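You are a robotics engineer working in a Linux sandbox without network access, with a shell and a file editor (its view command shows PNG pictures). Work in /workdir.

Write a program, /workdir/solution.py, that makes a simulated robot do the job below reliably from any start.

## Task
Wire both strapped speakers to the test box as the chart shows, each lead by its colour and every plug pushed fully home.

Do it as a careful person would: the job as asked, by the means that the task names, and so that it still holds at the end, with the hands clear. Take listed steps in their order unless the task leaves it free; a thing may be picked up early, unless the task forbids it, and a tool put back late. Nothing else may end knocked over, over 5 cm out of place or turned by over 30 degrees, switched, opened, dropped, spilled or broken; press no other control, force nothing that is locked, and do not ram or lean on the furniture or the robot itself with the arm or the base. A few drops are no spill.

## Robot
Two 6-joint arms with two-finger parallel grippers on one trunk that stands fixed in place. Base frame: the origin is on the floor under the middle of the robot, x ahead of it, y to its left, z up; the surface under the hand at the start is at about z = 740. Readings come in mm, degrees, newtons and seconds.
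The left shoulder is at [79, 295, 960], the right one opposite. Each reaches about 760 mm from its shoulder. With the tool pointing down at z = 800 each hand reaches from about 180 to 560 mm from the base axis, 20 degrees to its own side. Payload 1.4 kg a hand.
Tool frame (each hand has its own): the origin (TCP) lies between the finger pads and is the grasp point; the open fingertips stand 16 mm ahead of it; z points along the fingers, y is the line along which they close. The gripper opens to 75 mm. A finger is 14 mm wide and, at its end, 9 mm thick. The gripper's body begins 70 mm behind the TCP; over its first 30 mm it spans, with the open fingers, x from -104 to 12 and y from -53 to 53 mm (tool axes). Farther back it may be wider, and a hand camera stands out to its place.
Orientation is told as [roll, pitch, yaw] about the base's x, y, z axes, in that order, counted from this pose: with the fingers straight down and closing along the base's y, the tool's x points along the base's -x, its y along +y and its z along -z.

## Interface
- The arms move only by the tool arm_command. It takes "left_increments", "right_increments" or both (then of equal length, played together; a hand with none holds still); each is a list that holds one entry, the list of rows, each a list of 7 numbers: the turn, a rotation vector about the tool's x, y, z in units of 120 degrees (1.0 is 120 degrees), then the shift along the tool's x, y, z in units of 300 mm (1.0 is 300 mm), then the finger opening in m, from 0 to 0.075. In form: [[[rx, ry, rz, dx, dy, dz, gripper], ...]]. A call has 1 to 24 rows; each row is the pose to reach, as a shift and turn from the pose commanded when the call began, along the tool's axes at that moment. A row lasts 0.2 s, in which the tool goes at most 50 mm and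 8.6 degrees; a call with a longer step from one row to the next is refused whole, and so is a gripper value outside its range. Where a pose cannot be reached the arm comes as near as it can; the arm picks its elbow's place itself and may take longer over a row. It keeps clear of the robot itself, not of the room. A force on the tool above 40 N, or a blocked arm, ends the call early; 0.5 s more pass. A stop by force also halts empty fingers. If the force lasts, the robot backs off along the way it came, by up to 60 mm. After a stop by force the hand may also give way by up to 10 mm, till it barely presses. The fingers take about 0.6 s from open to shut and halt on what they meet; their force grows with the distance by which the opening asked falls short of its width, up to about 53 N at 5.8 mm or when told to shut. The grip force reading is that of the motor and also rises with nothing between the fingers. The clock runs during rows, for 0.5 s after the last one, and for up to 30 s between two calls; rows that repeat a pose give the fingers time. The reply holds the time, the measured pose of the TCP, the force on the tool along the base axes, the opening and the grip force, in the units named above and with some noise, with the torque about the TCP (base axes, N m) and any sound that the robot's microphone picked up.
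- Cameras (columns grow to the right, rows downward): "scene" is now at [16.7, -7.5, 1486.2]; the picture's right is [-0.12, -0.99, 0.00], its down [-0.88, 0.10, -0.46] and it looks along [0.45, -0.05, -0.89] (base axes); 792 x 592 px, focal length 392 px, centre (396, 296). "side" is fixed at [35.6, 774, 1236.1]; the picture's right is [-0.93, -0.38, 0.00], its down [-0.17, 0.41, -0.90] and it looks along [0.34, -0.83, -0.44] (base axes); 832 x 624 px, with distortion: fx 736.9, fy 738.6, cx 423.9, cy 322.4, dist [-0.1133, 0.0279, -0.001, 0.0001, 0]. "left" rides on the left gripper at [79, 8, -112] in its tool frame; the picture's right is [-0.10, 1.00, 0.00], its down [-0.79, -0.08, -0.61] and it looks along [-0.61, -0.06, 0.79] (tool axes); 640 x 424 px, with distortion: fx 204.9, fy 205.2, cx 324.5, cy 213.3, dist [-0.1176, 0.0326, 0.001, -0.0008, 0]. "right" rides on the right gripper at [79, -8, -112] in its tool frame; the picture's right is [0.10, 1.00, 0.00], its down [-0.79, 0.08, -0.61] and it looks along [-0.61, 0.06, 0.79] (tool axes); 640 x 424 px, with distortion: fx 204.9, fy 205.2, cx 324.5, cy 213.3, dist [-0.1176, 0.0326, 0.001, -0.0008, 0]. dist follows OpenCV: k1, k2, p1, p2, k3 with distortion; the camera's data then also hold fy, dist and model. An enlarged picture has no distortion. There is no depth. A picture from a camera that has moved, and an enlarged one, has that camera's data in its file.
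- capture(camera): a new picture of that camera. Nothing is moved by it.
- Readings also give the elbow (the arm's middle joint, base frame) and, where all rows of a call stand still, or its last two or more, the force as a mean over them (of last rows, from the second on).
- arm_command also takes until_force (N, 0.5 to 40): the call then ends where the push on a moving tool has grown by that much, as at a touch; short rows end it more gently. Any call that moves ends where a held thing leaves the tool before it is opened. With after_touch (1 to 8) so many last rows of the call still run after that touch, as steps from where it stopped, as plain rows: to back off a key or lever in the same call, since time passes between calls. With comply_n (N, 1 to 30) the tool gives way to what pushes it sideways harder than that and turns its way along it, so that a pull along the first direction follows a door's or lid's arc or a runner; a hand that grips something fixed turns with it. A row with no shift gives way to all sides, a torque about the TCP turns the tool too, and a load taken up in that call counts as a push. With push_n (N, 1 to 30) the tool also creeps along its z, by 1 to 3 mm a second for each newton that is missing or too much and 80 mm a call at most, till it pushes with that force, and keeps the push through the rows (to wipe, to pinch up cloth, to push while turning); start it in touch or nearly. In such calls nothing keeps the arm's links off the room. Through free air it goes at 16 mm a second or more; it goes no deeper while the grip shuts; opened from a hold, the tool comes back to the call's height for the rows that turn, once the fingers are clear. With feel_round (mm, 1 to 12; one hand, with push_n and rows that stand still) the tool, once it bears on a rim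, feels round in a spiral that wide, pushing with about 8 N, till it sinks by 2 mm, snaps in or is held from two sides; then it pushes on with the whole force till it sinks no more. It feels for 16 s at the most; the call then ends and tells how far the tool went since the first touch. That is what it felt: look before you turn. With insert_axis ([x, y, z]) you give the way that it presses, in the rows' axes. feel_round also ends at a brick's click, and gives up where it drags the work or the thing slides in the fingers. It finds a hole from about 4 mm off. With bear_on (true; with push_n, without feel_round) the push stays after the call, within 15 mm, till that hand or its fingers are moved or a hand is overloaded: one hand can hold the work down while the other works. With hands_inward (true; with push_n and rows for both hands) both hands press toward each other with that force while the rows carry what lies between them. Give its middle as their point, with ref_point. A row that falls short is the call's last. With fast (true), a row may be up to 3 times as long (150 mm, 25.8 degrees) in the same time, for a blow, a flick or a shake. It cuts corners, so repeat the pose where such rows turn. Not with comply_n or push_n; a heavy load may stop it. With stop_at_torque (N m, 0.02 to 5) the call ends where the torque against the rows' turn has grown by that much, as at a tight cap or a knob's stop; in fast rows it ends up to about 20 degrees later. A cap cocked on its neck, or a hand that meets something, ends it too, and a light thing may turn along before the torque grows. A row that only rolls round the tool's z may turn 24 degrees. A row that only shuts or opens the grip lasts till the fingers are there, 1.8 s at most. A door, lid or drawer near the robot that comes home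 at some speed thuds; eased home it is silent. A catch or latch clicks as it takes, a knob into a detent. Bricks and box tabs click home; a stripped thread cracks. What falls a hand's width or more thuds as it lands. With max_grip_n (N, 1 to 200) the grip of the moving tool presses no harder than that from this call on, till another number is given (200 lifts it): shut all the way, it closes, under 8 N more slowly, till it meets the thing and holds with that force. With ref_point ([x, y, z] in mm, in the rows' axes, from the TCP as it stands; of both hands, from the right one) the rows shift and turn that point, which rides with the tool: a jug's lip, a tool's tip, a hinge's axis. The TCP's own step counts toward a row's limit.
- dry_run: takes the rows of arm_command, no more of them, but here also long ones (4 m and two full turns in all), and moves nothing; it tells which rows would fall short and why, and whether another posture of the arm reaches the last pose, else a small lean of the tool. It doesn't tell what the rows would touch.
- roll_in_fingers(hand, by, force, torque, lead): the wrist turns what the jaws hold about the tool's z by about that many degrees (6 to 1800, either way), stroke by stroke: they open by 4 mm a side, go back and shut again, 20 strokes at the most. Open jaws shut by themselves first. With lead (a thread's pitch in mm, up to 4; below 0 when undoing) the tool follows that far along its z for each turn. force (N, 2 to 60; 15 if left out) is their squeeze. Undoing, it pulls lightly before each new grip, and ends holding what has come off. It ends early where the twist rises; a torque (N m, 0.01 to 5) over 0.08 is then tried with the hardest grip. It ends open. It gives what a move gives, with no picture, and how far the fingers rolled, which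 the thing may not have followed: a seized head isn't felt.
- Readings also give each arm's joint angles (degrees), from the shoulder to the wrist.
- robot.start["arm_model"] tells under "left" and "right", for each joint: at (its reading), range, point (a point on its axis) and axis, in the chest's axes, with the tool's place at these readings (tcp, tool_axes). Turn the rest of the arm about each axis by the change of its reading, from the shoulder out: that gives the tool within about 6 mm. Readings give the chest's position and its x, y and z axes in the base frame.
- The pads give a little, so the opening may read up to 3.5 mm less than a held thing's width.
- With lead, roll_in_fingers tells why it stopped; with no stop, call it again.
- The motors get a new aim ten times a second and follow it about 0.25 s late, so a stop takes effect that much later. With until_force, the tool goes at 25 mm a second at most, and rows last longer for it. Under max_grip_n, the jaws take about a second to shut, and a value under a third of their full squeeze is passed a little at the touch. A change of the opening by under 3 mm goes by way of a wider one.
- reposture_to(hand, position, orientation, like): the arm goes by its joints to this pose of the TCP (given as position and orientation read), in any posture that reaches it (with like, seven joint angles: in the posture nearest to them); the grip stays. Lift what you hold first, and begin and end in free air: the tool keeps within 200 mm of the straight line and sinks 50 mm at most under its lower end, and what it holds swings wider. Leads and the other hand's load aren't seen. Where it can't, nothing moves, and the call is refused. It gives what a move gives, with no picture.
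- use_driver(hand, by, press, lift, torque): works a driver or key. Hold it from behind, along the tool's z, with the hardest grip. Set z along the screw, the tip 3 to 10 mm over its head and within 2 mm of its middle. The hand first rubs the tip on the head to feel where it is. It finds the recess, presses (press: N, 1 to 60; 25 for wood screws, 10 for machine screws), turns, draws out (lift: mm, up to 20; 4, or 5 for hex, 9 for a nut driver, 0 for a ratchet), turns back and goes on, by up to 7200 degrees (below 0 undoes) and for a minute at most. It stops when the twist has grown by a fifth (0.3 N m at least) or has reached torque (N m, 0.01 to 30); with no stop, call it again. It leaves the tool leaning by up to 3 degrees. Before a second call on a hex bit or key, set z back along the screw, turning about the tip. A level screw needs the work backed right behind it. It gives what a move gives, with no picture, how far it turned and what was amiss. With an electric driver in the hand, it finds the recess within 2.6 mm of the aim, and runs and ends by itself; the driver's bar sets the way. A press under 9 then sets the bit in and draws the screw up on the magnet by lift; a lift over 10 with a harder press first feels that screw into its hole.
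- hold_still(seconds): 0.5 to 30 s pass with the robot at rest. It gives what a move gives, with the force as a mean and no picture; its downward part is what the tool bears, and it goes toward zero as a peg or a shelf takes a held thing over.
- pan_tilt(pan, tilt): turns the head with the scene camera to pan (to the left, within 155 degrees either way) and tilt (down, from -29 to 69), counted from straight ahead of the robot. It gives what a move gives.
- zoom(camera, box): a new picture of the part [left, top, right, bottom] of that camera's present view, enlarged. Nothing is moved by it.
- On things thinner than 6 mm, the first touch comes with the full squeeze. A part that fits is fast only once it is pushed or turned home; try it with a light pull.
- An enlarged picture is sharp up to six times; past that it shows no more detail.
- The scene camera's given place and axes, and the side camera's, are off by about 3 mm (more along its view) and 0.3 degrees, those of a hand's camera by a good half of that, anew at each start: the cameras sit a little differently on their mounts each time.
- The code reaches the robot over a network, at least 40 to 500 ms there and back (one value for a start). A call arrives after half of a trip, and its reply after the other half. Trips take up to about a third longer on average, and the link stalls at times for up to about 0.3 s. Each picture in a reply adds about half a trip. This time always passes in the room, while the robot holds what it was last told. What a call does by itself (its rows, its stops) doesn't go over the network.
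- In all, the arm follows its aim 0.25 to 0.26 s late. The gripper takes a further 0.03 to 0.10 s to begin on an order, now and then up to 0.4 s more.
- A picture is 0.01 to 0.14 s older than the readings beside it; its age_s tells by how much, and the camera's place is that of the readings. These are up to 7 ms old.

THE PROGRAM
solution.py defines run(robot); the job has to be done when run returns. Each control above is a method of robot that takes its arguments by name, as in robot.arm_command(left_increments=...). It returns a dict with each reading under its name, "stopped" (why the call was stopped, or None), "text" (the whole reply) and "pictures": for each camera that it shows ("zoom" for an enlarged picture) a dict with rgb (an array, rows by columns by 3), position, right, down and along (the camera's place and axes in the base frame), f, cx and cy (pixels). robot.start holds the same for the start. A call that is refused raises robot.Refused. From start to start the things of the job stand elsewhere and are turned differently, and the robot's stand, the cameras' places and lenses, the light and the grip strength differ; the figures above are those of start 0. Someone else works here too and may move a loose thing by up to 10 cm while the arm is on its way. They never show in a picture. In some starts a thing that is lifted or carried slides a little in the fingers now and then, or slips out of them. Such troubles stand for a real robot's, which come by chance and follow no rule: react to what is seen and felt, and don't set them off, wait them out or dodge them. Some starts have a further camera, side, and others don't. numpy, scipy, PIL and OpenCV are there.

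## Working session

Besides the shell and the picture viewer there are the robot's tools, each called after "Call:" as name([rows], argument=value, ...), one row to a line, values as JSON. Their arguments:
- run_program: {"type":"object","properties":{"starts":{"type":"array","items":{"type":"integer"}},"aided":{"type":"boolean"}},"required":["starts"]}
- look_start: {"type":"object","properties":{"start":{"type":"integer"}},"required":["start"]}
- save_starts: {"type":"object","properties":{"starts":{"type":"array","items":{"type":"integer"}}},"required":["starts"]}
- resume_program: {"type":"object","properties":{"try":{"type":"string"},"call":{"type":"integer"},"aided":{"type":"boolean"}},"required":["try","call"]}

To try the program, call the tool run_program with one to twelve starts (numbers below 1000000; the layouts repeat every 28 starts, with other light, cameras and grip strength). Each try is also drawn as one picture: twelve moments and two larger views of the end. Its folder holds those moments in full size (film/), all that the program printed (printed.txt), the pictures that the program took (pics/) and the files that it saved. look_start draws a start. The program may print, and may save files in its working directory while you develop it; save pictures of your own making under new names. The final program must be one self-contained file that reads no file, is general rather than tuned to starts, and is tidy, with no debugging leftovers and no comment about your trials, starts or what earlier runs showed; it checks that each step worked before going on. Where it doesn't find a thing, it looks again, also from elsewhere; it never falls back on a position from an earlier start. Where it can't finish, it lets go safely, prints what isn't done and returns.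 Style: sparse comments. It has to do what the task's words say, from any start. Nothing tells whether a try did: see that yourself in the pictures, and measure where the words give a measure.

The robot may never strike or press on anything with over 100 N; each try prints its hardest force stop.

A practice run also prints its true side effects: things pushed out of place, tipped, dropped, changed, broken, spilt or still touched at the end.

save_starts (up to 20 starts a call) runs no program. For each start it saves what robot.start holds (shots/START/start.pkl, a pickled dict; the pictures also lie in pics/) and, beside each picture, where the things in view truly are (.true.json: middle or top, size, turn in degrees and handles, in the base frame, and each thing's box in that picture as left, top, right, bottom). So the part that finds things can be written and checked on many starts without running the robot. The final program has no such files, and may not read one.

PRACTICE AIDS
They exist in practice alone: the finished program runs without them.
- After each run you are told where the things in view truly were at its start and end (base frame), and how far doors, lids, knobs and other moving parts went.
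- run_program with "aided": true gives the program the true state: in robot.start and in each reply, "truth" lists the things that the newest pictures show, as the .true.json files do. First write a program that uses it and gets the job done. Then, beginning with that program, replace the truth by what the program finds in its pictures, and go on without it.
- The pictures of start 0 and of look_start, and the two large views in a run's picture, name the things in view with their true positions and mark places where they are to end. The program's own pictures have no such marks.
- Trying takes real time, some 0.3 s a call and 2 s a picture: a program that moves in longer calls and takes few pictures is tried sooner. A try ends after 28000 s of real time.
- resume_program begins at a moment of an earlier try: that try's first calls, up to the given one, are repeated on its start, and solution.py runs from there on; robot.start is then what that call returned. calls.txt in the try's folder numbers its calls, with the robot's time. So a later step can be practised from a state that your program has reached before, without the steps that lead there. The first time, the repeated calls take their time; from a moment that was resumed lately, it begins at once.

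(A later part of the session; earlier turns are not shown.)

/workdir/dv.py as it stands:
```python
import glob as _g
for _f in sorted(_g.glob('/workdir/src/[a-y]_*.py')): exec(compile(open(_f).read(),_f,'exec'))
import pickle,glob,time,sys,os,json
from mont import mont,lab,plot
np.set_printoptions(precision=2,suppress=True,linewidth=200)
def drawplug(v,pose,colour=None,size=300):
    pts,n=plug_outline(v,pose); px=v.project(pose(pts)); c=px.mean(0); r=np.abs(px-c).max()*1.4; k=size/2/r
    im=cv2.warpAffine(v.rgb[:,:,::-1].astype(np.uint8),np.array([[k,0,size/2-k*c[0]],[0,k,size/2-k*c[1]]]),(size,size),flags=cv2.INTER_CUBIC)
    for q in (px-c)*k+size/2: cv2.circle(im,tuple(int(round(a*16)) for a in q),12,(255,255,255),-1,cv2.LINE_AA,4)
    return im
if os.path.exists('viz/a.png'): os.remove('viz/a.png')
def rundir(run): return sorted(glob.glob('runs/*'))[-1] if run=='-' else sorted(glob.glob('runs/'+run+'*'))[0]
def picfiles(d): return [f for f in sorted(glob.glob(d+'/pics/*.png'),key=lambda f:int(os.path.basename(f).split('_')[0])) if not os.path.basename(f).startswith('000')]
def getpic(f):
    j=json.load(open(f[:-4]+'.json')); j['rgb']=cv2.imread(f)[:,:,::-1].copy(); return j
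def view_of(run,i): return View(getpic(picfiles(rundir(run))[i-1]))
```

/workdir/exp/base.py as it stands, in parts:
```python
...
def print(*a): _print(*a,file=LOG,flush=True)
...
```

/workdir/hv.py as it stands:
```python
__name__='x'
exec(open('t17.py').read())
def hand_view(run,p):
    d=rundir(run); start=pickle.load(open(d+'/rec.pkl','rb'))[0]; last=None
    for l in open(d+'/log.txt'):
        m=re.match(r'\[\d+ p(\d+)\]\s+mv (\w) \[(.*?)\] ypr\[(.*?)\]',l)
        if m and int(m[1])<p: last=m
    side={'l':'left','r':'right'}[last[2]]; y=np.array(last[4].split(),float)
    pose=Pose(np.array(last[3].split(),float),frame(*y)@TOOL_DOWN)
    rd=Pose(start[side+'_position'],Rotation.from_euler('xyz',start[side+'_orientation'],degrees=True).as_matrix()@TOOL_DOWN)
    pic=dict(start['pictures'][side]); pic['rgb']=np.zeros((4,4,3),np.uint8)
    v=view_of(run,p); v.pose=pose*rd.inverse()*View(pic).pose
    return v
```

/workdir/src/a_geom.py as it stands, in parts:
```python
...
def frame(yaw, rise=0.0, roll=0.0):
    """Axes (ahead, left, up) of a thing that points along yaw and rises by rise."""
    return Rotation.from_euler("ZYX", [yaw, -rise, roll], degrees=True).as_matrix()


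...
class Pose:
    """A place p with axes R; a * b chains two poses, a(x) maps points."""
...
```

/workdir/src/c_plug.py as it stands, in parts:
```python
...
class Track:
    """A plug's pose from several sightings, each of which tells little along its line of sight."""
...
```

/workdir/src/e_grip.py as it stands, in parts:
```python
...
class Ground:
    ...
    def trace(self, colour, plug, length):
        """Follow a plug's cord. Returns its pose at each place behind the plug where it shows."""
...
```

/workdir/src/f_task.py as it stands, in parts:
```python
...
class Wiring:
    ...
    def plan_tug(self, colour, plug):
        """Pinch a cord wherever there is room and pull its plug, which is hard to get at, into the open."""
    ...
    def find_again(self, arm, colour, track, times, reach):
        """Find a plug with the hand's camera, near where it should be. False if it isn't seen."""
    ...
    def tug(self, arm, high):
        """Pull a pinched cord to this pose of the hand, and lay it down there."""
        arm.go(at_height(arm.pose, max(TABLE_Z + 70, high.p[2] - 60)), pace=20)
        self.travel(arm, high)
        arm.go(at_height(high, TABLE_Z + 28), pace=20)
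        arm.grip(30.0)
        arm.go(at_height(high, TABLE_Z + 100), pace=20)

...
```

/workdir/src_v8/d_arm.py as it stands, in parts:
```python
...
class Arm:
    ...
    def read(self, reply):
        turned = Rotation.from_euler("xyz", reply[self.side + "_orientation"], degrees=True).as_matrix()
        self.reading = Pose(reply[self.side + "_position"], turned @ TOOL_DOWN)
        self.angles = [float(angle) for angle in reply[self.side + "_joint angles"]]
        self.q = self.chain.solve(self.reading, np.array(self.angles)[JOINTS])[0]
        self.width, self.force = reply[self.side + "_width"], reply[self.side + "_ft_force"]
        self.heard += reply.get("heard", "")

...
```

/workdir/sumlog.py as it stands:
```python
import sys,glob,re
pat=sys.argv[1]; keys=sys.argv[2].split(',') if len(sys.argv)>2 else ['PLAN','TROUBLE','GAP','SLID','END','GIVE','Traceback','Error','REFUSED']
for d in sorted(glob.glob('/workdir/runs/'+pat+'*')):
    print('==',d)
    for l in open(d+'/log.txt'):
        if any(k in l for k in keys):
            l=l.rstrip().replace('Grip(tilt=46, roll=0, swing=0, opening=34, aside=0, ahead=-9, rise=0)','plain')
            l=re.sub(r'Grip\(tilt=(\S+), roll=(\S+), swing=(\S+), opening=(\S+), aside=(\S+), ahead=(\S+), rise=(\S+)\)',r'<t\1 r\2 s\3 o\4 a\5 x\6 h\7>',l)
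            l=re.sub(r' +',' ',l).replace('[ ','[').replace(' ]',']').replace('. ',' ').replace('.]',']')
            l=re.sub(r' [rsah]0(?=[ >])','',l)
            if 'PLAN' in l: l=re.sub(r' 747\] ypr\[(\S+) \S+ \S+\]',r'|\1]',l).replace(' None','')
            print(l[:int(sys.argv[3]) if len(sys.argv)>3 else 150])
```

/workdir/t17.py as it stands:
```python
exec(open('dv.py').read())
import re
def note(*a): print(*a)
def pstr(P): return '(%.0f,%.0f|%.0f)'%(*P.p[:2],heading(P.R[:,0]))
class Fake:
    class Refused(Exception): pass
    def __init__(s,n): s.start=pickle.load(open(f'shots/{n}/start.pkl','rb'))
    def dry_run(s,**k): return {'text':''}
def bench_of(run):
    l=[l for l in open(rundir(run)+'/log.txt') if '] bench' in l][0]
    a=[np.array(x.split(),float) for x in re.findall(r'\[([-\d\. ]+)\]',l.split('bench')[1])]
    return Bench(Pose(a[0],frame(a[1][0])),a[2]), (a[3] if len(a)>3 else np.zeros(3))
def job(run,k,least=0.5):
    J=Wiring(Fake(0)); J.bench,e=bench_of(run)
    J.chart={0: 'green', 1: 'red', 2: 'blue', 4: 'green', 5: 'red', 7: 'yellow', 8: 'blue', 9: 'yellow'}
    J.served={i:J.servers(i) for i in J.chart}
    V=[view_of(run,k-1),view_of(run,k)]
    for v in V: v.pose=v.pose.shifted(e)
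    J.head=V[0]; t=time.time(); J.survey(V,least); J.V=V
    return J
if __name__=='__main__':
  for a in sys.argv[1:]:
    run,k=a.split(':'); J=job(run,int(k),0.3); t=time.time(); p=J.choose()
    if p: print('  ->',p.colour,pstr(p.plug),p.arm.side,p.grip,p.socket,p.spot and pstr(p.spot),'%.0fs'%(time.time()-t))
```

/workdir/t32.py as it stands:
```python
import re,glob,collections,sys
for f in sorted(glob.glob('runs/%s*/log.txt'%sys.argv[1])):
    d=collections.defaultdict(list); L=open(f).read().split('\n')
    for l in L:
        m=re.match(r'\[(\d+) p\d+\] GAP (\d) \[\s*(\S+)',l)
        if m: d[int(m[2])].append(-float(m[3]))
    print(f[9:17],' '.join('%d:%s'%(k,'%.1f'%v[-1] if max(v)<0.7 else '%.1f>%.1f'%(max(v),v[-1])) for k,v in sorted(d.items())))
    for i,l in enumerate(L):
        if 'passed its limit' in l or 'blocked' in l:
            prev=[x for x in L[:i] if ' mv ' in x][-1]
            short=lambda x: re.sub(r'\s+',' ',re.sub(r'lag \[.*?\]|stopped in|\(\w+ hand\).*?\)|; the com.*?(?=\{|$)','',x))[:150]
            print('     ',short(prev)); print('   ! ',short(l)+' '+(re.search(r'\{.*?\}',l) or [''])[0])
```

View /workdir/viz/a.png

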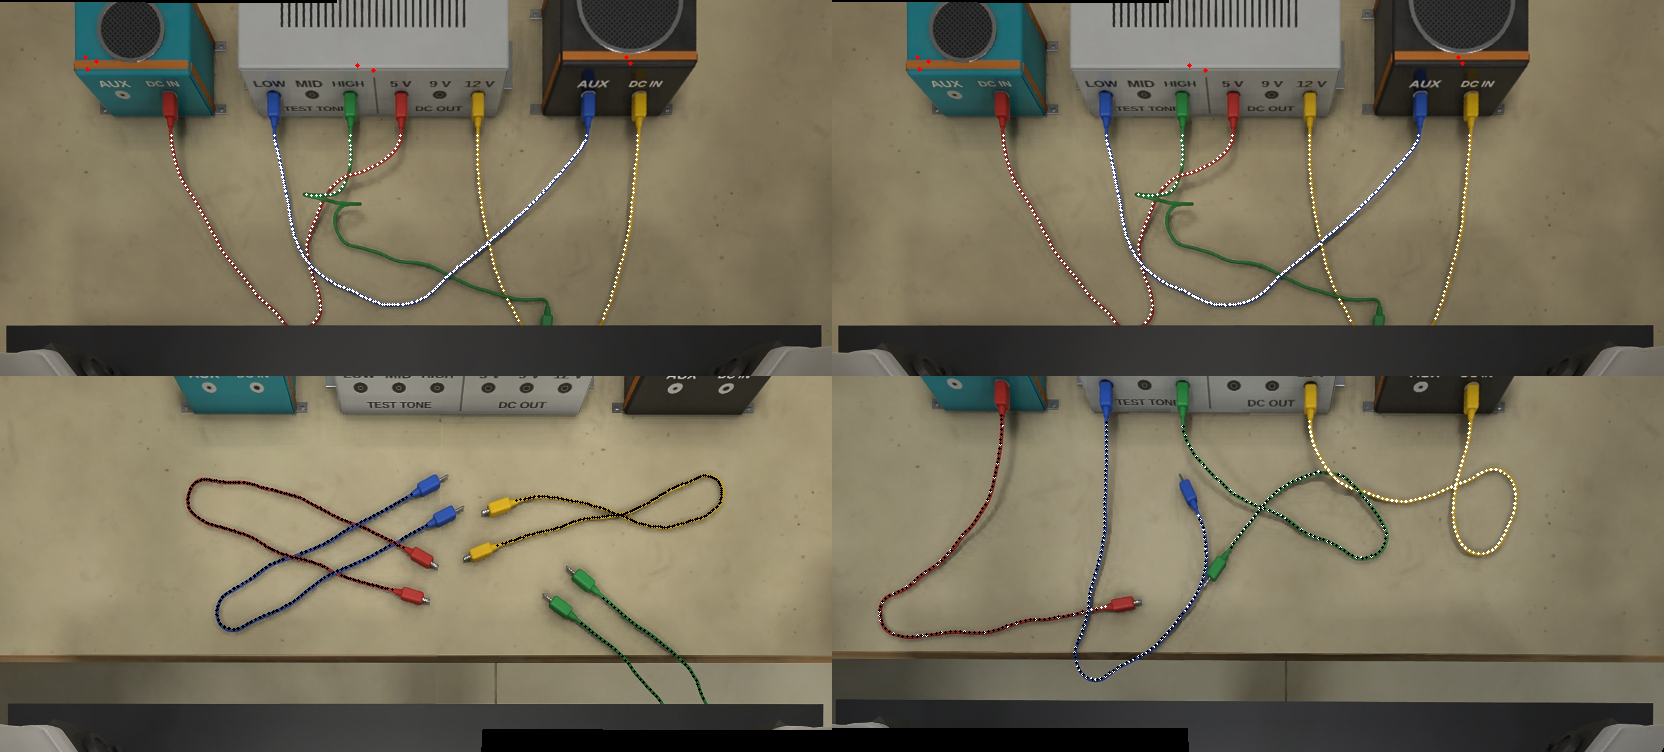

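```bash
cd /workdir && cat > t38.py <<'E'
__name__='x'
exec(open('t17.py').read())
J=job('028_start181',302)
plug=Pose([184.5,-156,747],frame(178)); J.loose['green']=[plug]
tr=J.ground.trace('green',plug,400); print([(k,pstr(v)) for k,v in list(tr.items())[::5]])
p=J.plan_tug('green',plug); print(p and (p.handle([-34,0,0]).round(),p.tug.p,p.arm.side,p.grip))
exec(open('hv.py').read().split("exec(open('t17.py').read())")[1])
class A:
    def __init__(s,v): s.v=v
    def look(s,*a): return s.v
def pstr(P): return '%s ypr%s' % (P.p.round(1), (Rotation.from_matrix(P.R).as_euler('ZYX', degrees=True) * [1, -1, 1]).round(1))
for p,x,y,yaw in [(237,305.8,-211.8,-56),(240,310.6,-217.4,-47),(243,310.6,-217.4,-47),(254,367.3,-116.1,-33),(265,302.6,-212.3,-54),(276,242.8,-188.3,-81),(279,249.4,-196.3,-86)]:
    tk=Track(Pose([x,y,748],frame(yaw))); print(p,J.find_again(A(hand_view('028_start181',p)),'green',tk,2.5,20),pstr(tk.pose))
E
python t38.py | cut -c1-400
```

```text
SURVEY seated [1, 2, 4, 5, 7, 8, 9] home [] 
[]
None
plug [ 8.2 -2.1  3.4] ypr[ 10.1 -25.3   5.4] 0.88 0.0
237 True [ 309.1 -220.5  750.4] ypr[-45.9 -25.3   0. ]
plug [ 3.7 -3.7  2.7] ypr[ -0.7 -23.7   1.6] 0.82 0.0
240 True [ 311.1 -223.5  749.6] ypr[-47.7 -23.7   0. ]
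plug [ 3.2 -3.   2. ] ypr[  0.2 -24.3   3.7] 0.8 0.33
243 True [ 311.1 -222.4  749.2] ypr[-46.8 -24.3   0. ]
plug [ 7.1 -6.4  2.9] ypr[ 21.2 -24.4   1. ] 1.0 0.36
254 True [ 370.5 -125.8  749.5] ypr[-11.8 -24.4   0. ]
plug [15.2 -3.5 -7.7] ypr[ 9.9 -4.2 54.5] 0.71 0.42
265 True [ 306.2 -222.6  746.9] ypr[-44.1  -0.    0. ]
plug [-1.9  1.4  3.8] ypr[-4.3  0.8 -0.9] 0.42 0.0
276 False [ 242.8 -188.3  748. ] ypr[-81.  -0.   0.]
plug [ 0.7 -4.1  5.2] ypr[  6.3 -23.9   1.4] 0.84 0.0
279 True [ 245.5 -200.4  750.5] ypr[-79.7 -23.9   0. ]
```

```bash
cd /workdir && sed -i 's/plug=Pose(\[184.5,-156,747\],frame(178))/plug=Pose([192,-163,747],frame(180))/; /^exec(open(.hv.py/,$d' t38.py && python t38.py | cut -c1-400
```

```text
SURVEY seated [1, 2, 4, 5, 7, 8, 9] home [] 
[(-40, '(226,-157|-92)'), (-70, '(226,-127|-96)'), (-100, '(234,-98|-108)'), (-130, '(243,-69|-108)'), (-166, '(258,-37|-116)'), (-196, '(270,-9|-104)'), (-226, '(274,20|-96)'), (-256, '(284,48|-112)'), (-286, '(293,77|-104)'), (-316, '(311,99|-152)'), (-346, '(340,96|156)')]
(array([238., -87., 747.]), array([ 339.4, -150. ,  790. ]), 'left', Grip(tilt=46, roll=0, swing=0, opening=13, aside=0, ahead=-34, rise=0.0))
```

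Call:
run_program(starts=[196,197,198,199,200,201,202,203,204,205,206,209])

```text
start 196: the program ran to its end; ended at 656 s after 701 calls; force stops 0; side effects: none; picture: runs/029_start196/film.png
truly, at the start (base frame, mm): green audio lead middle [266.0, -272.0, 743.0]; green audio plug middle [247.0, -99.0, 747.0], turned -56.0 degrees; green audio plug middle [291.0, -100.0, 747.0], turned -56.0 degrees; blue audio lead middle [297.0, 210.0, 744.0]; blue audio plug middle [386.0, 65.0, 747.0], turned -49.0 degrees; blue audio plug middle [427.0, 89.0, 747.0], turned 110.0 degrees; red power lead middle [336.0, 157.0, 744.0]; red power plug middle [248.0, 9.0, 747.0], turned -59.0 degrees; red power plug middle [291.0, -7.0, 747.0], turned 173.0 degrees; yellow power lead middle [435.0, -183.0, 743.0]; yellow power plug middle [393.0, -16.0, 747.0], turned 111.0 degrees; yellow power plug middle [437.0, -11.0, 747.0], turned 142.0 degrees
truly, at the end (base frame, mm): green audio lead middle [338.0, 176.0, 758.0]; green audio plug middle [488.0, 343.0, 788.0], turned -3.0 degrees; green audio plug middle [488.0, 75.0, 788.0], turned -77.0 degrees; blue audio lead middle [412.0, 4.0, 767.0]; blue audio plug middle [488.0, -205.0, 788.0], turned -111.0 degrees; blue audio plug middle [488.0, 165.0, 788.0], turned -139.0 degrees; red power lead middle [393.0, 97.0, 772.0]; red power plug middle [486.0, 15.0, 788.0], turned 124.0 degrees; red power plug middle [486.0, 286.0, 788.0], turned 98.0 degrees; yellow power lead middle [367.0, -219.0, 758.0]; yellow power plug middle [486.0, -265.0, 788.0], turned 92.0 degrees; yellow power plug middle [486.0, -75.0, 788.0], turned -90.0 degrees
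All eight plugs are home.

start 197: the program ran to its end; ended at 642 s after 709 calls; force stops 0; side effects: none; picture: runs/029_start197/film.png
truly, at the start (base frame, mm): green audio lead middle [337.0, -103.0, 744.0]; green audio plug middle [222.0, 20.0, 747.0], turned 117.0 degrees; green audio plug middle [259.0, 44.0, 747.0], turned 165.0 degrees; blue audio lead middle [260.0, 239.0, 743.0]; blue audio plug middle [344.0, 87.0, 747.0], turned 128.0 degrees; blue audio plug middle [379.0, 113.0, 747.0], turned -35.0 degrees; red power lead middle [297.0, 270.0, 743.0]; red power plug middle [242.0, 99.0, 747.0], turned -101.0 degrees; red power plug middle [289.0, 109.0, 747.0], turned -93.0 degrees; yellow power lead middle [281.0, -196.0, 743.0]; yellow power plug middle [278.0, -25.0, 747.0], turned 89.0 degrees; yellow power plug middle [321.0, -29.0, 747.0], turned 132.0 degrees; wiring chart middle [701.0, 75.0, 873.0], turned -93.0 degrees
truly, at the end (base frame, mm): green audio lead middle [363.0, 106.0, 775.0]; green audio plug middle [438.0, 343.0, 788.0], turned -89.0 degrees; green audio plug middle [438.0, 75.0, 788.0], turned -62.0 degrees; blue audio lead middle [318.0, 8.0, 762.0]; blue audio plug middle [438.0, -205.0, 788.0], turned -110.0 degrees; blue audio plug middle [438.0, 165.0, 788.0], turned -142.0 degrees; red power lead middle [296.0, 109.0, 758.0]; red power plug middle [436.0, 15.0, 788.0], turned -144.0 degrees; red power plug middle [436.0, 287.0, 788.0], turned 171.0 degrees; yellow power lead middle [330.0, -99.0, 764.0]; yellow power plug middle [436.0, -75.0, 788.0], turned 25.0 degrees; yellow power plug middle [436.0, -264.0, 788.0], turned 84.0 degrees
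All eight plugs are home.

start 198: the program ran to its end; ended at 1089 s after 832 calls; force stops 0; side effects: none; picture: runs/029_start198/film.png
truly, at the start (base frame, mm): green audio lead middle [297.0, -203.0, 743.0]; green audio plug middle [259.0, -33.0, 747.0], turned -50.0 degrees; green audio plug middle [302.0, -29.0, 747.0], turned -50.0 degrees; blue audio lead middle [431.0, 296.0, 743.0]; blue audio plug middle [415.0, 123.0, 747.0], turned -55.0 degrees; blue audio plug middle [459.0, 124.0, 747.0], turned -58.0 degrees; red power lead middle [331.0, 198.0, 743.0]; red power plug middle [319.0, 51.0, 747.0], turned 0.0 degrees; red power plug middle [358.0, 29.0, 747.0], turned 73.0 degrees; yellow power lead middle [404.0, -206.0, 743.0]; yellow power plug middle [374.0, -51.0, 747.0], turned 155.0 degrees; yellow power plug middle [414.0, -32.0, 747.0], turned 113.0 degrees
truly, at the end (base frame, mm): green audio lead middle [384.0, 83.0, 768.0]; green audio plug middle [488.0, 293.0, 788.0], turned -83.0 degrees; green audio plug middle [488.0, 25.0, 788.0], turned -78.0 degrees; blue audio lead middle [396.0, -41.0, 773.0]; blue audio plug middle [488.0, 115.0, 788.0], turned -108.0 degrees; blue audio plug middle [488.0, -255.0, 788.0], turned -91.0 degrees; red power lead middle [367.0, 44.0, 767.0]; red power plug middle [485.0, -35.0, 787.0], turned -132.0 degrees; red power plug middle [486.0, 237.0, 788.0], turned -160.0 degrees; yellow power lead middle [350.0, -238.0, 756.0]; yellow power plug middle [486.0, -315.0, 788.0], turned 156.0 degrees; yellow power plug middle [486.0, -125.0, 788.0], turned -148.0 degrees; radio module middle [-25.0, 680.0, 760.0], turned 0.0 degrees
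Trying again: another lead hung on the blue plug
All eight plugs are home.

start 199: the program ran to its end; ended at 1304 s after 1407 calls; force stops 0; side effects: none; picture: runs/029_start199/film.png
truly, at the start (base frame, mm): green audio lead middle [287.0, -249.0, 744.0]; green audio plug middle [226.0, -85.0, 747.0], turned 163.0 degrees; green audio plug middle [270.0, -78.0, 747.0], turned -135.0 degrees; blue audio lead middle [362.0, 235.0, 743.0]; blue audio plug middle [342.0, 77.0, 747.0], turned -69.0 degrees; blue audio plug middle [382.0, 60.0, 747.0], turned 87.0 degrees; red power lead middle [238.0, 328.0, 743.0]; red power plug middle [182.0, 166.0, 747.0], turned 39.0 degrees; red power plug middle [225.0, 157.0, 747.0], turned 38.0 degrees; yellow power lead middle [308.0, -278.0, 744.0]; yellow power plug middle [342.0, -111.0, 747.0], turned -179.0 degrees; yellow power plug middle [382.0, -124.0, 747.0], turned 128.0 degrees; wiring chart middle [714.0, 45.0, 873.0], turned -86.0 degrees
truly, at the end (base frame, mm): green audio lead middle [338.0, 122.0, 761.0]; green audio plug middle [438.0, 343.0, 788.0], turned 19.0 degrees; green audio plug middle [438.0, 75.0, 788.0], turned -52.0 degrees; blue audio lead middle [342.0, 31.0, 760.0]; blue audio plug middle [438.0, -205.0, 788.0], turned -93.0 degrees; blue audio plug middle [438.0, 165.0, 788.0], turned -120.0 degrees; red power lead middle [288.0, 153.0, 758.0]; red power plug middle [436.0, 15.0, 788.0], turned -68.0 degrees; red power plug middle [436.0, 287.0, 788.0], turned -137.0 degrees; yellow power lead middle [349.0, -67.0, 760.0]; yellow power plug middle [436.0, -75.0, 788.0], turned -23.0 degrees; yellow power plug middle [436.0, -265.0, 788.0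], turned -57.0 degrees
Trying again: another lead hung on the green plug
Trying again: another lead hung on the green plug
Trying again: another lead hung on the green plug
Trying again: the left arm's joints don't go that far
All eight plugs are home.

start 200: the program ran to its end; ended at 772 s after 808 calls; force stops 1, the hardest at 40 N; side effects: none; picture: runs/029_start200/film.png
truly, at the start (base frame, mm): green audio lead middle [480.0, -307.0, 743.0]; green audio plug middle [437.0, -139.0, 747.0], turned 93.0 degrees; green audio plug middle [481.0, -134.0, 747.0], turned -21.0 degrees; blue audio lead middle [510.0, 309.0, 743.0]; blue audio plug middle [476.0, 141.0, 747.0], turned 102.0 degrees; blue audio plug middle [511.0, 133.0, 747.0], turned 85.0 degrees; red power lead middle [431.0, 216.0, 744.0]; red power plug middle [321.0, 81.0, 747.0], turned 61.0 degrees; red power plug middle [360.0, 63.0, 747.0], turned 148.0 degrees; yellow power lead middle [405.0, -139.0, 744.0]; yellow power plug middle [445.0, 26.0, 747.0], turned 65.0 degrees; yellow power plug middle [485.0, 9.0, 747.0], turned 83.0 degrees
truly, at the end (base frame, mm): green audio lead middle [384.0, 189.0, 757.0]; green audio plug middle [538.0, 343.0, 788.0], turned 14.0 degrees; green audio plug middle [538.0, 75.0, 788.0], turned 94.0 degrees; blue audio lead middle [428.0, -16.0, 764.0]; blue audio plug middle [538.0, 165.0, 788.0], turned -104.0 degrees; blue audio plug middle [538.0, -205.0, 788.0], turned -59.0 degrees; red power lead middle [395.0, 153.0, 759.0]; red power plug middle [536.0, 15.0, 788.0], turned -64.0 degrees; red power plug middle [536.0, 287.0, 788.0], turned 44.0 degrees; yellow power lead middle [375.0, -184.0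, 757.0]; yellow power plug middle [535.0, -75.0, 788.0], turned -60.0 degrees; yellow power plug middle [536.0, -265.0, 788.0], turned 125.0 degrees
All eight plugs are home.

start 201: the program ran to its end; ended at 1087 s after 870 calls; force stops 0; side effects: none; picture: runs/029_start201/film.png
truly, at the start (base frame, mm): green audio lead middle [227.0, -285.0, 697.0]; green audio plug middle [303.0, -148.0, 747.0], turned -128.0 degrees; green audio plug middle [336.0, -177.0, 747.0], turned -130.0 degrees; blue audio lead middle [446.0, 149.0, 743.0]; blue audio plug middle [401.0, -5.0, 747.0], turned -78.0 degrees; blue audio plug middle [439.0, -27.0, 747.0], turned 79.0 degrees; red power lead middle [242.0, 99.0, 725.0]; red power plug middle [292.0, -62.0, 747.0], turned -74.0 degrees; red power plug middle [332.0, -43.0, 747.0], turned -145.0 degrees; yellow power lead middle [414.0, -320.0, 743.0]; yellow power plug middle [413.0, -148.0, 747.0], turned 97.0 degrees; yellow power plug middle [457.0, -154.0, 747.0], turned 128.0 degrees
truly, at the end (base frame, mm): green audio lead middle [388.0, 74.0, 763.0]; green audio plug middle [538.0, 243.0, 788.0], turned 99.0 degrees; green audio plug middle [538.0, -25.0, 788.0], turned -79.0 degrees; blue audio lead middle [422.0, -93.0, 764.0]; blue audio plug middle [538.0, -305.0, 788.0], turned -115.0 degrees; blue audio plug middle [538.0, 65.0, 788.0], turned -106.0 degrees; red power lead middle [402.0, 12.0, 763.0]; red power plug middle [536.0, -85.0, 788.0], turned 68.0 degrees; red power plug middle [536.0, 186.0, 788.0], turned -105.0 degrees; yellow power lead middle [376.0, -284.0, 757.0]; yellow power plug middle [536.0, -175.0, 788.0], turned -7.0 degrees; yellow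 power plug middle [536.0, -365.0, 788.0], turned 113.0 degrees; radio module middle [25.0, 630.0, 760.0], turned 0.0 degrees
All eight plugs are home.

start 202: the program ran to its end; ended at 1019 s after 943 calls; force stops 0; side effects: none; picture: runs/029_start202/film.png
truly, at the start (base frame, mm): green audio lead middle [192.0, -178.0, 723.0]; green audio plug middle [269.0, -27.0, 747.0], turned -118.0 degrees; green audio plug middle [305.0, -53.0, 747.0], turned -64.0 degrees; blue audio lead middle [456.0, 256.0, 743.0]; blue audio plug middle [425.0, 85.0, 747.0], turned -60.0 degrees; blue audio plug middle [469.0, 82.0, 747.0], turned -63.0 degrees; red power lead middle [196.0, 354.0, 730.0]; red power plug middle [253.0, 194.0, 747.0], turned -126.0 degrees; red power plug middle [292.0, 215.0, 747.0], turned -149.0 degrees; yellow power lead middle [411.0, -199.0, 743.0]; yellow power plug middle [411.0, -39.0, 747.0], turned 134.0 degrees; yellow power plug middle [454.0, -30.0, 747.0], turned 101.0 degrees
truly, at the end (base frame, mm): green audio lead middle [359.0, 142.0, 761.0]; green audio plug middle [488.0, 343.0, 788.0], turned -97.0 degrees; green audio plug middle [488.0, 75.0, 788.0], turned -72.0 degrees; blue audio lead middle [371.0, -15.0, 763.0]; blue audio plug middle [488.0, 165.0, 788.0], turned -126.0 degrees; blue audio plug middle [488.0, -205.0, 788.0], turned 114.0 degrees; red power lead middle [333.0, 151.0, 757.0]; red power plug middle [486.0, 15.0, 788.0], turned -64.0 degrees; red power plug middle [486.0, 287.0, 788.0], turned 113.0 degrees; yellow power lead middle [339.0, -181.0, 757.0]; yellow power plug middle [485.0, -265.0, 788.0], turned -168.0 degrees; yellow power plug middle [486.0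, -75.0, 788.0], turned -100.0 degrees
Trying again: the fingers don't get down to the blue plug
All eight plugs are home.

start 203: the program ran to its end; ended at 1041 s after 1224 calls; force stops 1, the hardest at 42 N; side effects: none; picture: runs/029_start203/film.png
truly, at the start (base frame, mm): green audio lead middle [226.0, -333.0, 743.0]; green audio plug middle [211.0, -159.0, 747.0], turned -91.0 degrees; green audio plug middle [255.0, -162.0, 747.0], turned -91.0 degrees; blue audio lead middle [416.0, 146.0, 777.0]; blue audio plug middle [336.0, 11.0, 747.0], turned 109.0 degrees; blue audio plug middle [373.0, -14.0, 747.0], turned 72.0 degrees; red power lead middle [286.0, 188.0, 743.0]; red power plug middle [191.0, 45.0, 747.0], turned 24.0 degrees; red power plug middle [231.0, 26.0, 747.0], turned 23.0 degrees; yellow power lead middle [229.0, -217.0, 743.0]; yellow power plug middle [253.0, -47.0, 747.0], turned 0.0 degrees; yellow power plug middle [296.0, -58.0, 747.0], turned 40.0 degrees; wiring chart middle [705.0, -147.0, 873.0], turned -90.0 degrees
truly, at the end (base frame, mm): green audio lead middle [366.0, 32.0, 769.0]; green audio plug middle [438.0, 243.0, 788.0], turned -112.0 degrees; green audio plug middle [438.0, -25.0, 788.0], turned -34.0 degrees; blue audio lead middle [329.0, -84.0, 768.0]; blue audio plug middle [438.0, 65.0, 788.0], turned -90.0 degrees; blue audio plug middle [438.0, -305.0, 788.0], turned -90.0 degrees; red power lead middle [298.0, 46.0, 759.0]; red power plug middle [435.0, -84.0, 788.0], turned -40.0 degrees; red power plug middle [436.0, 187.0, 788.0], turned -102.0 degrees; yellow power lead middle [364.0, -177.0, 762.0]; yellow power plug middle [436.0, -365.0, 788.0],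 turned 68.0 degrees; yellow power plug middle [435.0, -174.0, 789.0], turned -71.0 degrees; radio module middle [-75.0, 630.0, 760.0], turned 0.0 degrees
Trying again: the blue plug has shifted in the fingers
Trying again: the left arm was stopped: stopped in row 18 (left hand): the arm was blocked (arm near the robot's body); the commanded pose is now the measured one
Trying again: the right arm was stopped: stopped in row 7 (right hand): the force on the tool passed its limit at 42 N (the readings are from after the stop); the commanded pose is now the measured one
All eight plugs are home.

start 204: the program ran to its end; ended at 884 s after 708 calls; force stops 0; side effects: none; picture: runs/029_start204/film.png
truly, at the start (base frame, mm): green audio lead middle [346.0, -304.0, 743.0]; green audio plug middle [271.0, -147.0, 747.0], turned -92.0 degrees; green audio plug middle [313.0, -134.0, 747.0], turned 132.0 degrees; blue audio lead middle [343.0, 282.0, 744.0]; blue audio plug middle [441.0, 135.0, 747.0], turned -51.0 degrees; blue audio plug middle [473.0, 174.0, 747.0], turned -49.0 degrees; red power lead middle [383.0, 268.0, 743.0]; red power plug middle [342.0, 101.0, 747.0], turned 120.0 degrees; red power plug middle [383.0, 98.0, 747.0], turned -58.0 degrees; yellow power lead middle [298.0, -339.0, 744.0]; yellow power plug middle [369.0, -184.0, 747.0], turned -119.0 degrees; yellow power plug middle [406.0, -206.0, 747.0], turned -121.0 degrees
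truly, at the end (base frame, mm): green audio lead middle [375.0, 29.0, 761.0]; green audio plug middle [488.0, 243.0, 788.0], turned 109.0 degrees; green audio plug middle [488.0, -25.0, 788.0], turned -44.0 degrees; blue audio lead middle [409.0, -68.0, 778.0]; blue audio plug middle [488.0, 65.0, 788.0], turned -107.0 degrees; blue audio plug middle [488.0, -305.0, 788.0], turned -110.0 degrees; red power lead middle [334.0, 48.0, 755.0]; red power plug middle [486.0, -85.0, 788.0], turned -105.0 degrees; red power plug middle [486.0, 187.0, 788.0], turned -73.0 degrees; yellow power lead middle [338.0, -224.0, 756.0]; yellow power plug middle [486.0, -175.0, 788.0], turned 173.0 degrees; yellow power plug middle [486.0, -365.0, 787.0], turned 4.0 degrees; radio module middle [-25.0, 630.0, 760.0], turned 0.0 degrees
All eight plugs are home.

start 205: the program ran to its end; ended at 934 s after 792 calls; force stops 1, the hardest at 40 N; side effects: none; picture: runs/029_start205/film.png
truly, at the start (base frame, mm): green audio lead middle [232.0, -322.0, 707.0]; green audio plug middle [310.0, -178.0, 747.0], turned -126.0 degrees; green audio plug middle [343.0, -207.0, 747.0], turned -127.0 degrees; blue audio lead middle [360.0, 125.0, 744.0]; blue audio plug middle [422.0, -37.0, 747.0], turned 121.0 degrees; blue audio plug middle [460.0, -18.0, 747.0], turned -62.0 degrees; red power lead middle [408.0, 156.0, 743.0]; red power plug middle [322.0, 5.0, 747.0], turned 61.0 degrees; red power plug middle [370.0, -7.0, 747.0], turned -118.0 degrees; yellow power lead middle [482.0, -289.0, 743.0]; yellow power plug middle [457.0, -146.0, 747.0], turned -176.0 degrees; yellow power plug middle [493.0, -119.0, 747.0], turned 120.0 degrees
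truly, at the end (base frame, mm): green audio lead middle [390.0, 82.0, 757.0]; green audio plug middle [538.0, 243.0, 788.0], turned 40.0 degrees; green audio plug middle [538.0, -25.0, 788.0], turned -84.0 degrees; blue audio lead middle [440.0, -89.0, 764.0]; blue audio plug middle [538.0, -305.0, 788.0], turned -100.0 degrees; blue audio plug middle [538.0, 65.0, 788.0], turned -98.0 degrees; red power lead middle [415.0, 61.0, 767.0]; red power plug middle [535.0, -84.0, 788.0], turned 27.0 degrees; red power plug middle [536.0, 186.0, 788.0], turned 104.0 degrees; yellow power lead middle [392.0, -288.0, 757.0]; yellow power plug middle [536.0, -365.0, 788.0], turned 113.0 degrees; yellow power plug middle [535.0, -175.0, 788.0], turned -122.0 degrees; radio module middle [25.0, 630.0, 760.0], turned 0.0 degrees
All eight plugs are home.

start 206: the program ran to its end; ended at 734 s after 652 calls; force stops 0; side effects: none; picture: runs/029_start206/film.png
truly, at the start (base frame, mm): green audio lead middle [345.0, -263.0, 744.0]; green audio plug middle [269.0, -108.0, 747.0], turned -68.0 degrees; green audio plug middle [307.0, -96.0, 747.0], turned -86.0 degrees; blue audio lead middle [266.0, 273.0, 742.0]; blue audio plug middle [352.0, 122.0, 747.0], turned -127.0 degrees; blue audio plug middle [388.0, 149.0, 747.0], turned -144.0 degrees; red power lead middle [231.0, 179.0, 742.0]; red power plug middle [269.0, 11.0, 747.0], turned -164.0 degrees; red power plug middle [310.0, 26.0, 747.0], turned -176.0 degrees; yellow power lead middle [299.0, -192.0, 743.0]; yellow power plug middle [374.0, -38.0, 747.0], turned 68.0 degrees; yellow power plug middle [411.0, -62.0, 747.0], turned 87.0 degrees
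truly, at the end (base frame, mm): green audio lead middle [400.0, 114.0, 775.0]; green audio plug middle [488.0, 343.0, 788.0], turned 81.0 degrees; green audio plug middle [488.0, 75.0, 788.0], turned -87.0 degrees; blue audio lead middle [367.0, 12.0, 766.0]; blue audio plug middle [488.0, -205.0, 788.0], turned -128.0 degrees; blue audio plug middle [488.0, 165.0, 788.0], turned -115.0 degrees; red power lead middle [361.0, 144.0, 758.0]; red power plug middle [486.0, 287.0, 788.0], turned 17.0 degrees; red power plug middle [486.0, 15.0, 788.0], turned -107.0 degrees; yellow power lead middle [379.0, -87.0, 773.0]; yellow power plug middle [486.0, -75.0, 788.0], turned -31.0 degrees; yellow power plug middle [486.0, -265.0, 788.0], turned 86.0 degrees
All eight plugs are home.

start 209: the program ran to its end; ended at 974 s after 628 calls; force stops 0; side effects: none; picture: runs/029_start209/film.png
truly, at the start (base frame, mm): green audio lead middle [339.0, -278.0, 743.0]; green audio plug middle [291.0, -111.0, 747.0], turned -56.0 degrees; green audio plug middle [335.0, -104.0, 747.0], turned -47.0 degrees; blue audio lead middle [391.0, 220.0, 743.0]; blue audio plug middle [340.0, 58.0, 747.0], turned 77.0 degrees; blue audio plug middle [383.0, 47.0, 747.0], turned 72.0 degrees; red power lead middle [280.0, 325.0, 743.0]; red power plug middle [233.0, 160.0, 747.0], turned 42.0 degrees; red power plug middle [276.0, 153.0, 747.0], turned 41.0 degrees; yellow power lead middle [274.0, -180.0, 743.0]; yellow power plug middle [268.0, -10.0, 747.0], turned 85.0 degrees; yellow power plug middle [311.0, -15.0, 747.0], turned 79.0 degrees
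truly, at the end (base frame, mm): green audio lead middle [284.0, 185.0, 757.0]; green audio plug middle [438.0, 343.0, 788.0], turned 89.0 degrees; green audio plug middle [438.0, 75.0, 788.0], turned -84.0 degrees; blue audio lead middle [292.0, -18.0, 761.0]; blue audio plug middle [438.0, -205.0, 788.0], turned 122.0 degrees; blue audio plug middle [438.0, 165.0, 788.0], turned 125.0 degrees; red power lead middle [286.0, 169.0, 756.0]; red power plug middle [436.0, 15.0, 788.0], turned -153.0 degrees; red power plug middle [436.0, 287.0, 788.0], turned -148.0 degrees; yellow power lead middle [274.0, -182.0, 756.0]; yellow power plug middle [436.0, -75.0, 788.0], turned -9.0 degrees; yellow power plug middle [436.0, -265.0, 788.0], turned -2.0 degrees
All eight plugs are home.
```

```bash
cd /workdir; cp -r src src_v9; python t32.py 029 | cut -c1-260; python sumlog.py 029_start203 PLAN,TROUBLE 170 | tail -32
```

```text
start196 0:0.2 1:0.6 2:-0.0 4:-0.0 5:-0.1 7:0.1 8:-0.4 9:-0.1
start197 0:0.1 1:0.9>0.8 2:0.1 4:0.1 5:0.3 7:0.3 8:0.1 9:0.3
start198 0:0.1 1:0.4 2:0.1 4:-0.1 5:0.6 7:0.1 8:-0.4 9:0.3
start199 0:0.1 1:0.5 2:-0.1 4:-0.3 5:-0.1 7:0.2 8:0.5 9:1.1>0.5
start200 0:1.2>0.3 1:0.4 2:0.3 4:0.8>0.3 5:0.1 7:0.7>0.7 8:0.2 9:0.3
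      [278 p72] mv r [530.9 72.9 796.9] ypr[ 2. 43.5 -3.5] F [-23.0, -9.6, 3.0] w 12.5 {'push_n': 11, 'insert_axis': [-0.5980421727981483, 0.092585518641202
   !  [279 p72] mv r [527.4 74.8 798. ] ypr[ 4.6 40.8 -6. ] F [4.4, 6.0, -0.7] w 12.4 row 16 {'push_n': 14, 'insert_axis': [-0.5496750876148437, 0.123688601 {'push_n': 14, 'insert_axis': [-0.5496750876148437, 0.12368860179546323, 0.826170943474471]}
start201 0:-0.3 1:2.6>0.2 2:0.5 4:-0.6 5:-0.0 7:0.4 8:-0.2 9:0.3
start202 0:0.0 1:0.4 2:0.2 4:-0.1 5:-0.2 7:0.1 8:-0.2 9:-0.6
start203 0:-0.2 1:0.1 2:-0.0 4:-0.3 5:0.2 7:0.3 8:4.5>0.0 9:0.6
      [622 p144] mv r [ 270.2 -450.1 1001.8] ypr[-0.1 12. -0.3] F [3.9, -2.4, 1.1] w 26.6 
   !  [782 p144] mv l [207. -82.7 870.8] ypr[-87.1 41.3 -11.7] F [1.8, -2.6, -2.3] w 49.3 row 18  
      [782 p144] mv l [207. -82.7 870.8] ypr[-87.1 41.3 -11.7] F [1.8, -2.6, -2.3] w 49.3 row 18 
   !  [782 p144] TROUBLE the left arm was stopped: row 18  
      [1074 p175] mv r [ 367.8 -228.6 824.3] ypr[101.5 23. 1.1] F [-4.6, 2.2, -3.8] w 3.3 
   !  [1076 p175] mv r [ 354.5 -215.8 839.8] ypr[ 89.9 5.5 -13.4] F [3.7, -3.1, -4.3] w 3.3 row 7  
      [1076 p175] mv r [ 354.5 -215.8 839.8] ypr[ 89.9 5.5 -13.4] F [3.7, -3.1, -4.3] w 3.3 row 7 
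   !  [1076 p175] TROUBLE the right arm was stopped: row 7  
start204 0:-0.5 1:-0.2 2:0.1 4:0.1 5:0.3 7:-0.0 8:-0.0 9:1.0>1.0
start205 0:0.1 1:0.1 2:0.3 4:-0.2 5:0.7>0.0 7:0.0 8:-0.1 9:1.4>0.2
      [564 p143] mv l [523.6 -80.8 800. ] ypr[-2.7 43.2 3.2] F [-19.3, 5.6, 3.6] w 12.6 {'push_n': 11, 'insert_axis': [-0.592379278549699, -0.05437838413049
   !  [565 p143] mv l [519.4 -84.9 800.6] ypr[-4.3 40.5 4.3] F [7.1, -9.2, 2.1] w 12.6 row 16 {'push_n': 14, 'insert_axis': [-0.5426926128629899, -0.0778379 {'push_n': 14, 'insert_axis': [-0.5426926128629899, -0.07783798258156033, 0.8363169114705103]}
start206 0:4.6>-0.1 1:0.3 2:0.2 4:0.2 5:-0.0 7:0.4 8:-0.1 9:1.9>0.2
start209 0:0.1 1:0.3 2:-0.0 4:0.4 5:0.1 7:0.2 8:0.5 9:0.2
== /workdir/runs/029_start203
[68 p14] PLAN blue [378.1 -14.4|-124.4] left <t0 o34 x-2> [264 100|60]
[99 p21] PLAN blue [335.6 12.1|-116.1] left plain 2
[145 p33] PLAN yellow [299.1 -60.4|74.5] right plain 7
[191 p45] PLAN green [258.9 -167|93.3] right plain 4
[238 p58] PLAN yellow [256.6 -49|73.8] right plain 9
[286 p71] PLAN red [235.4 23.2|-123.4] left plain 1
[349 p83] PLAN blue [259.7 87.2|-10.3] left <t0 o34 x-2> [339 -80|-60]
[379 p90] PLAN blue [335.5 -74.3|-44.1] right plain 8
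[408 p101] TROUBLE the blue plug has shifted in the fingers
[427 p103] PLAN blue [316.4 -192.7|24.8] right <t23 o34 x-2> [324 20|60]
[460 p112] PLAN blue [325 20.6|102.8] right plain 8
[534 p124] PLAN red [195 42.3|-117.5] left <t46 o20 x-52 h0.0> [249 40|-90]
[563 p128] PLAN red [246.7 40.2|-91.1] left plain 5
[780 p144] PLAN green [188 -156|73.7] left <t46 r-9 s180 o50 a-9 x7> [249 -120|90]
[782 p144] TROUBLE the left arm was stopped: stopped in row 18 (left hand): the arm was blocked (arm near the robot's body); the commanded pose is now the measured one
[946 p150] PLAN green [187 -156.2|73.6] right <t46 s180 o20 x-34 h0.0> ('TUG', array([317., -236]), array([339., 30., 910]))
[973 p154] PLAN green [391.4 -196.2|-43.6] left <t46 o25 x-9> 0
[1055 p173] PLAN yellow [334.1 -89.7|101.7] right <t23 o20 x-106 h0.0> [279 -80|90]
[1076 p175] TROUBLE the right arm was stopped: stopped in row 7 (right hand): the force on the tool passed its limit at 42 N (the readings are from after the stop); the c
[1097 p177] PLAN yellow [241.1 -89.9|-113.2] left <t46 o34 x7> [249 -240|-90]
[1131 p186] PLAN yellow [261.2 -218.8|-97.6] left plain 7
```

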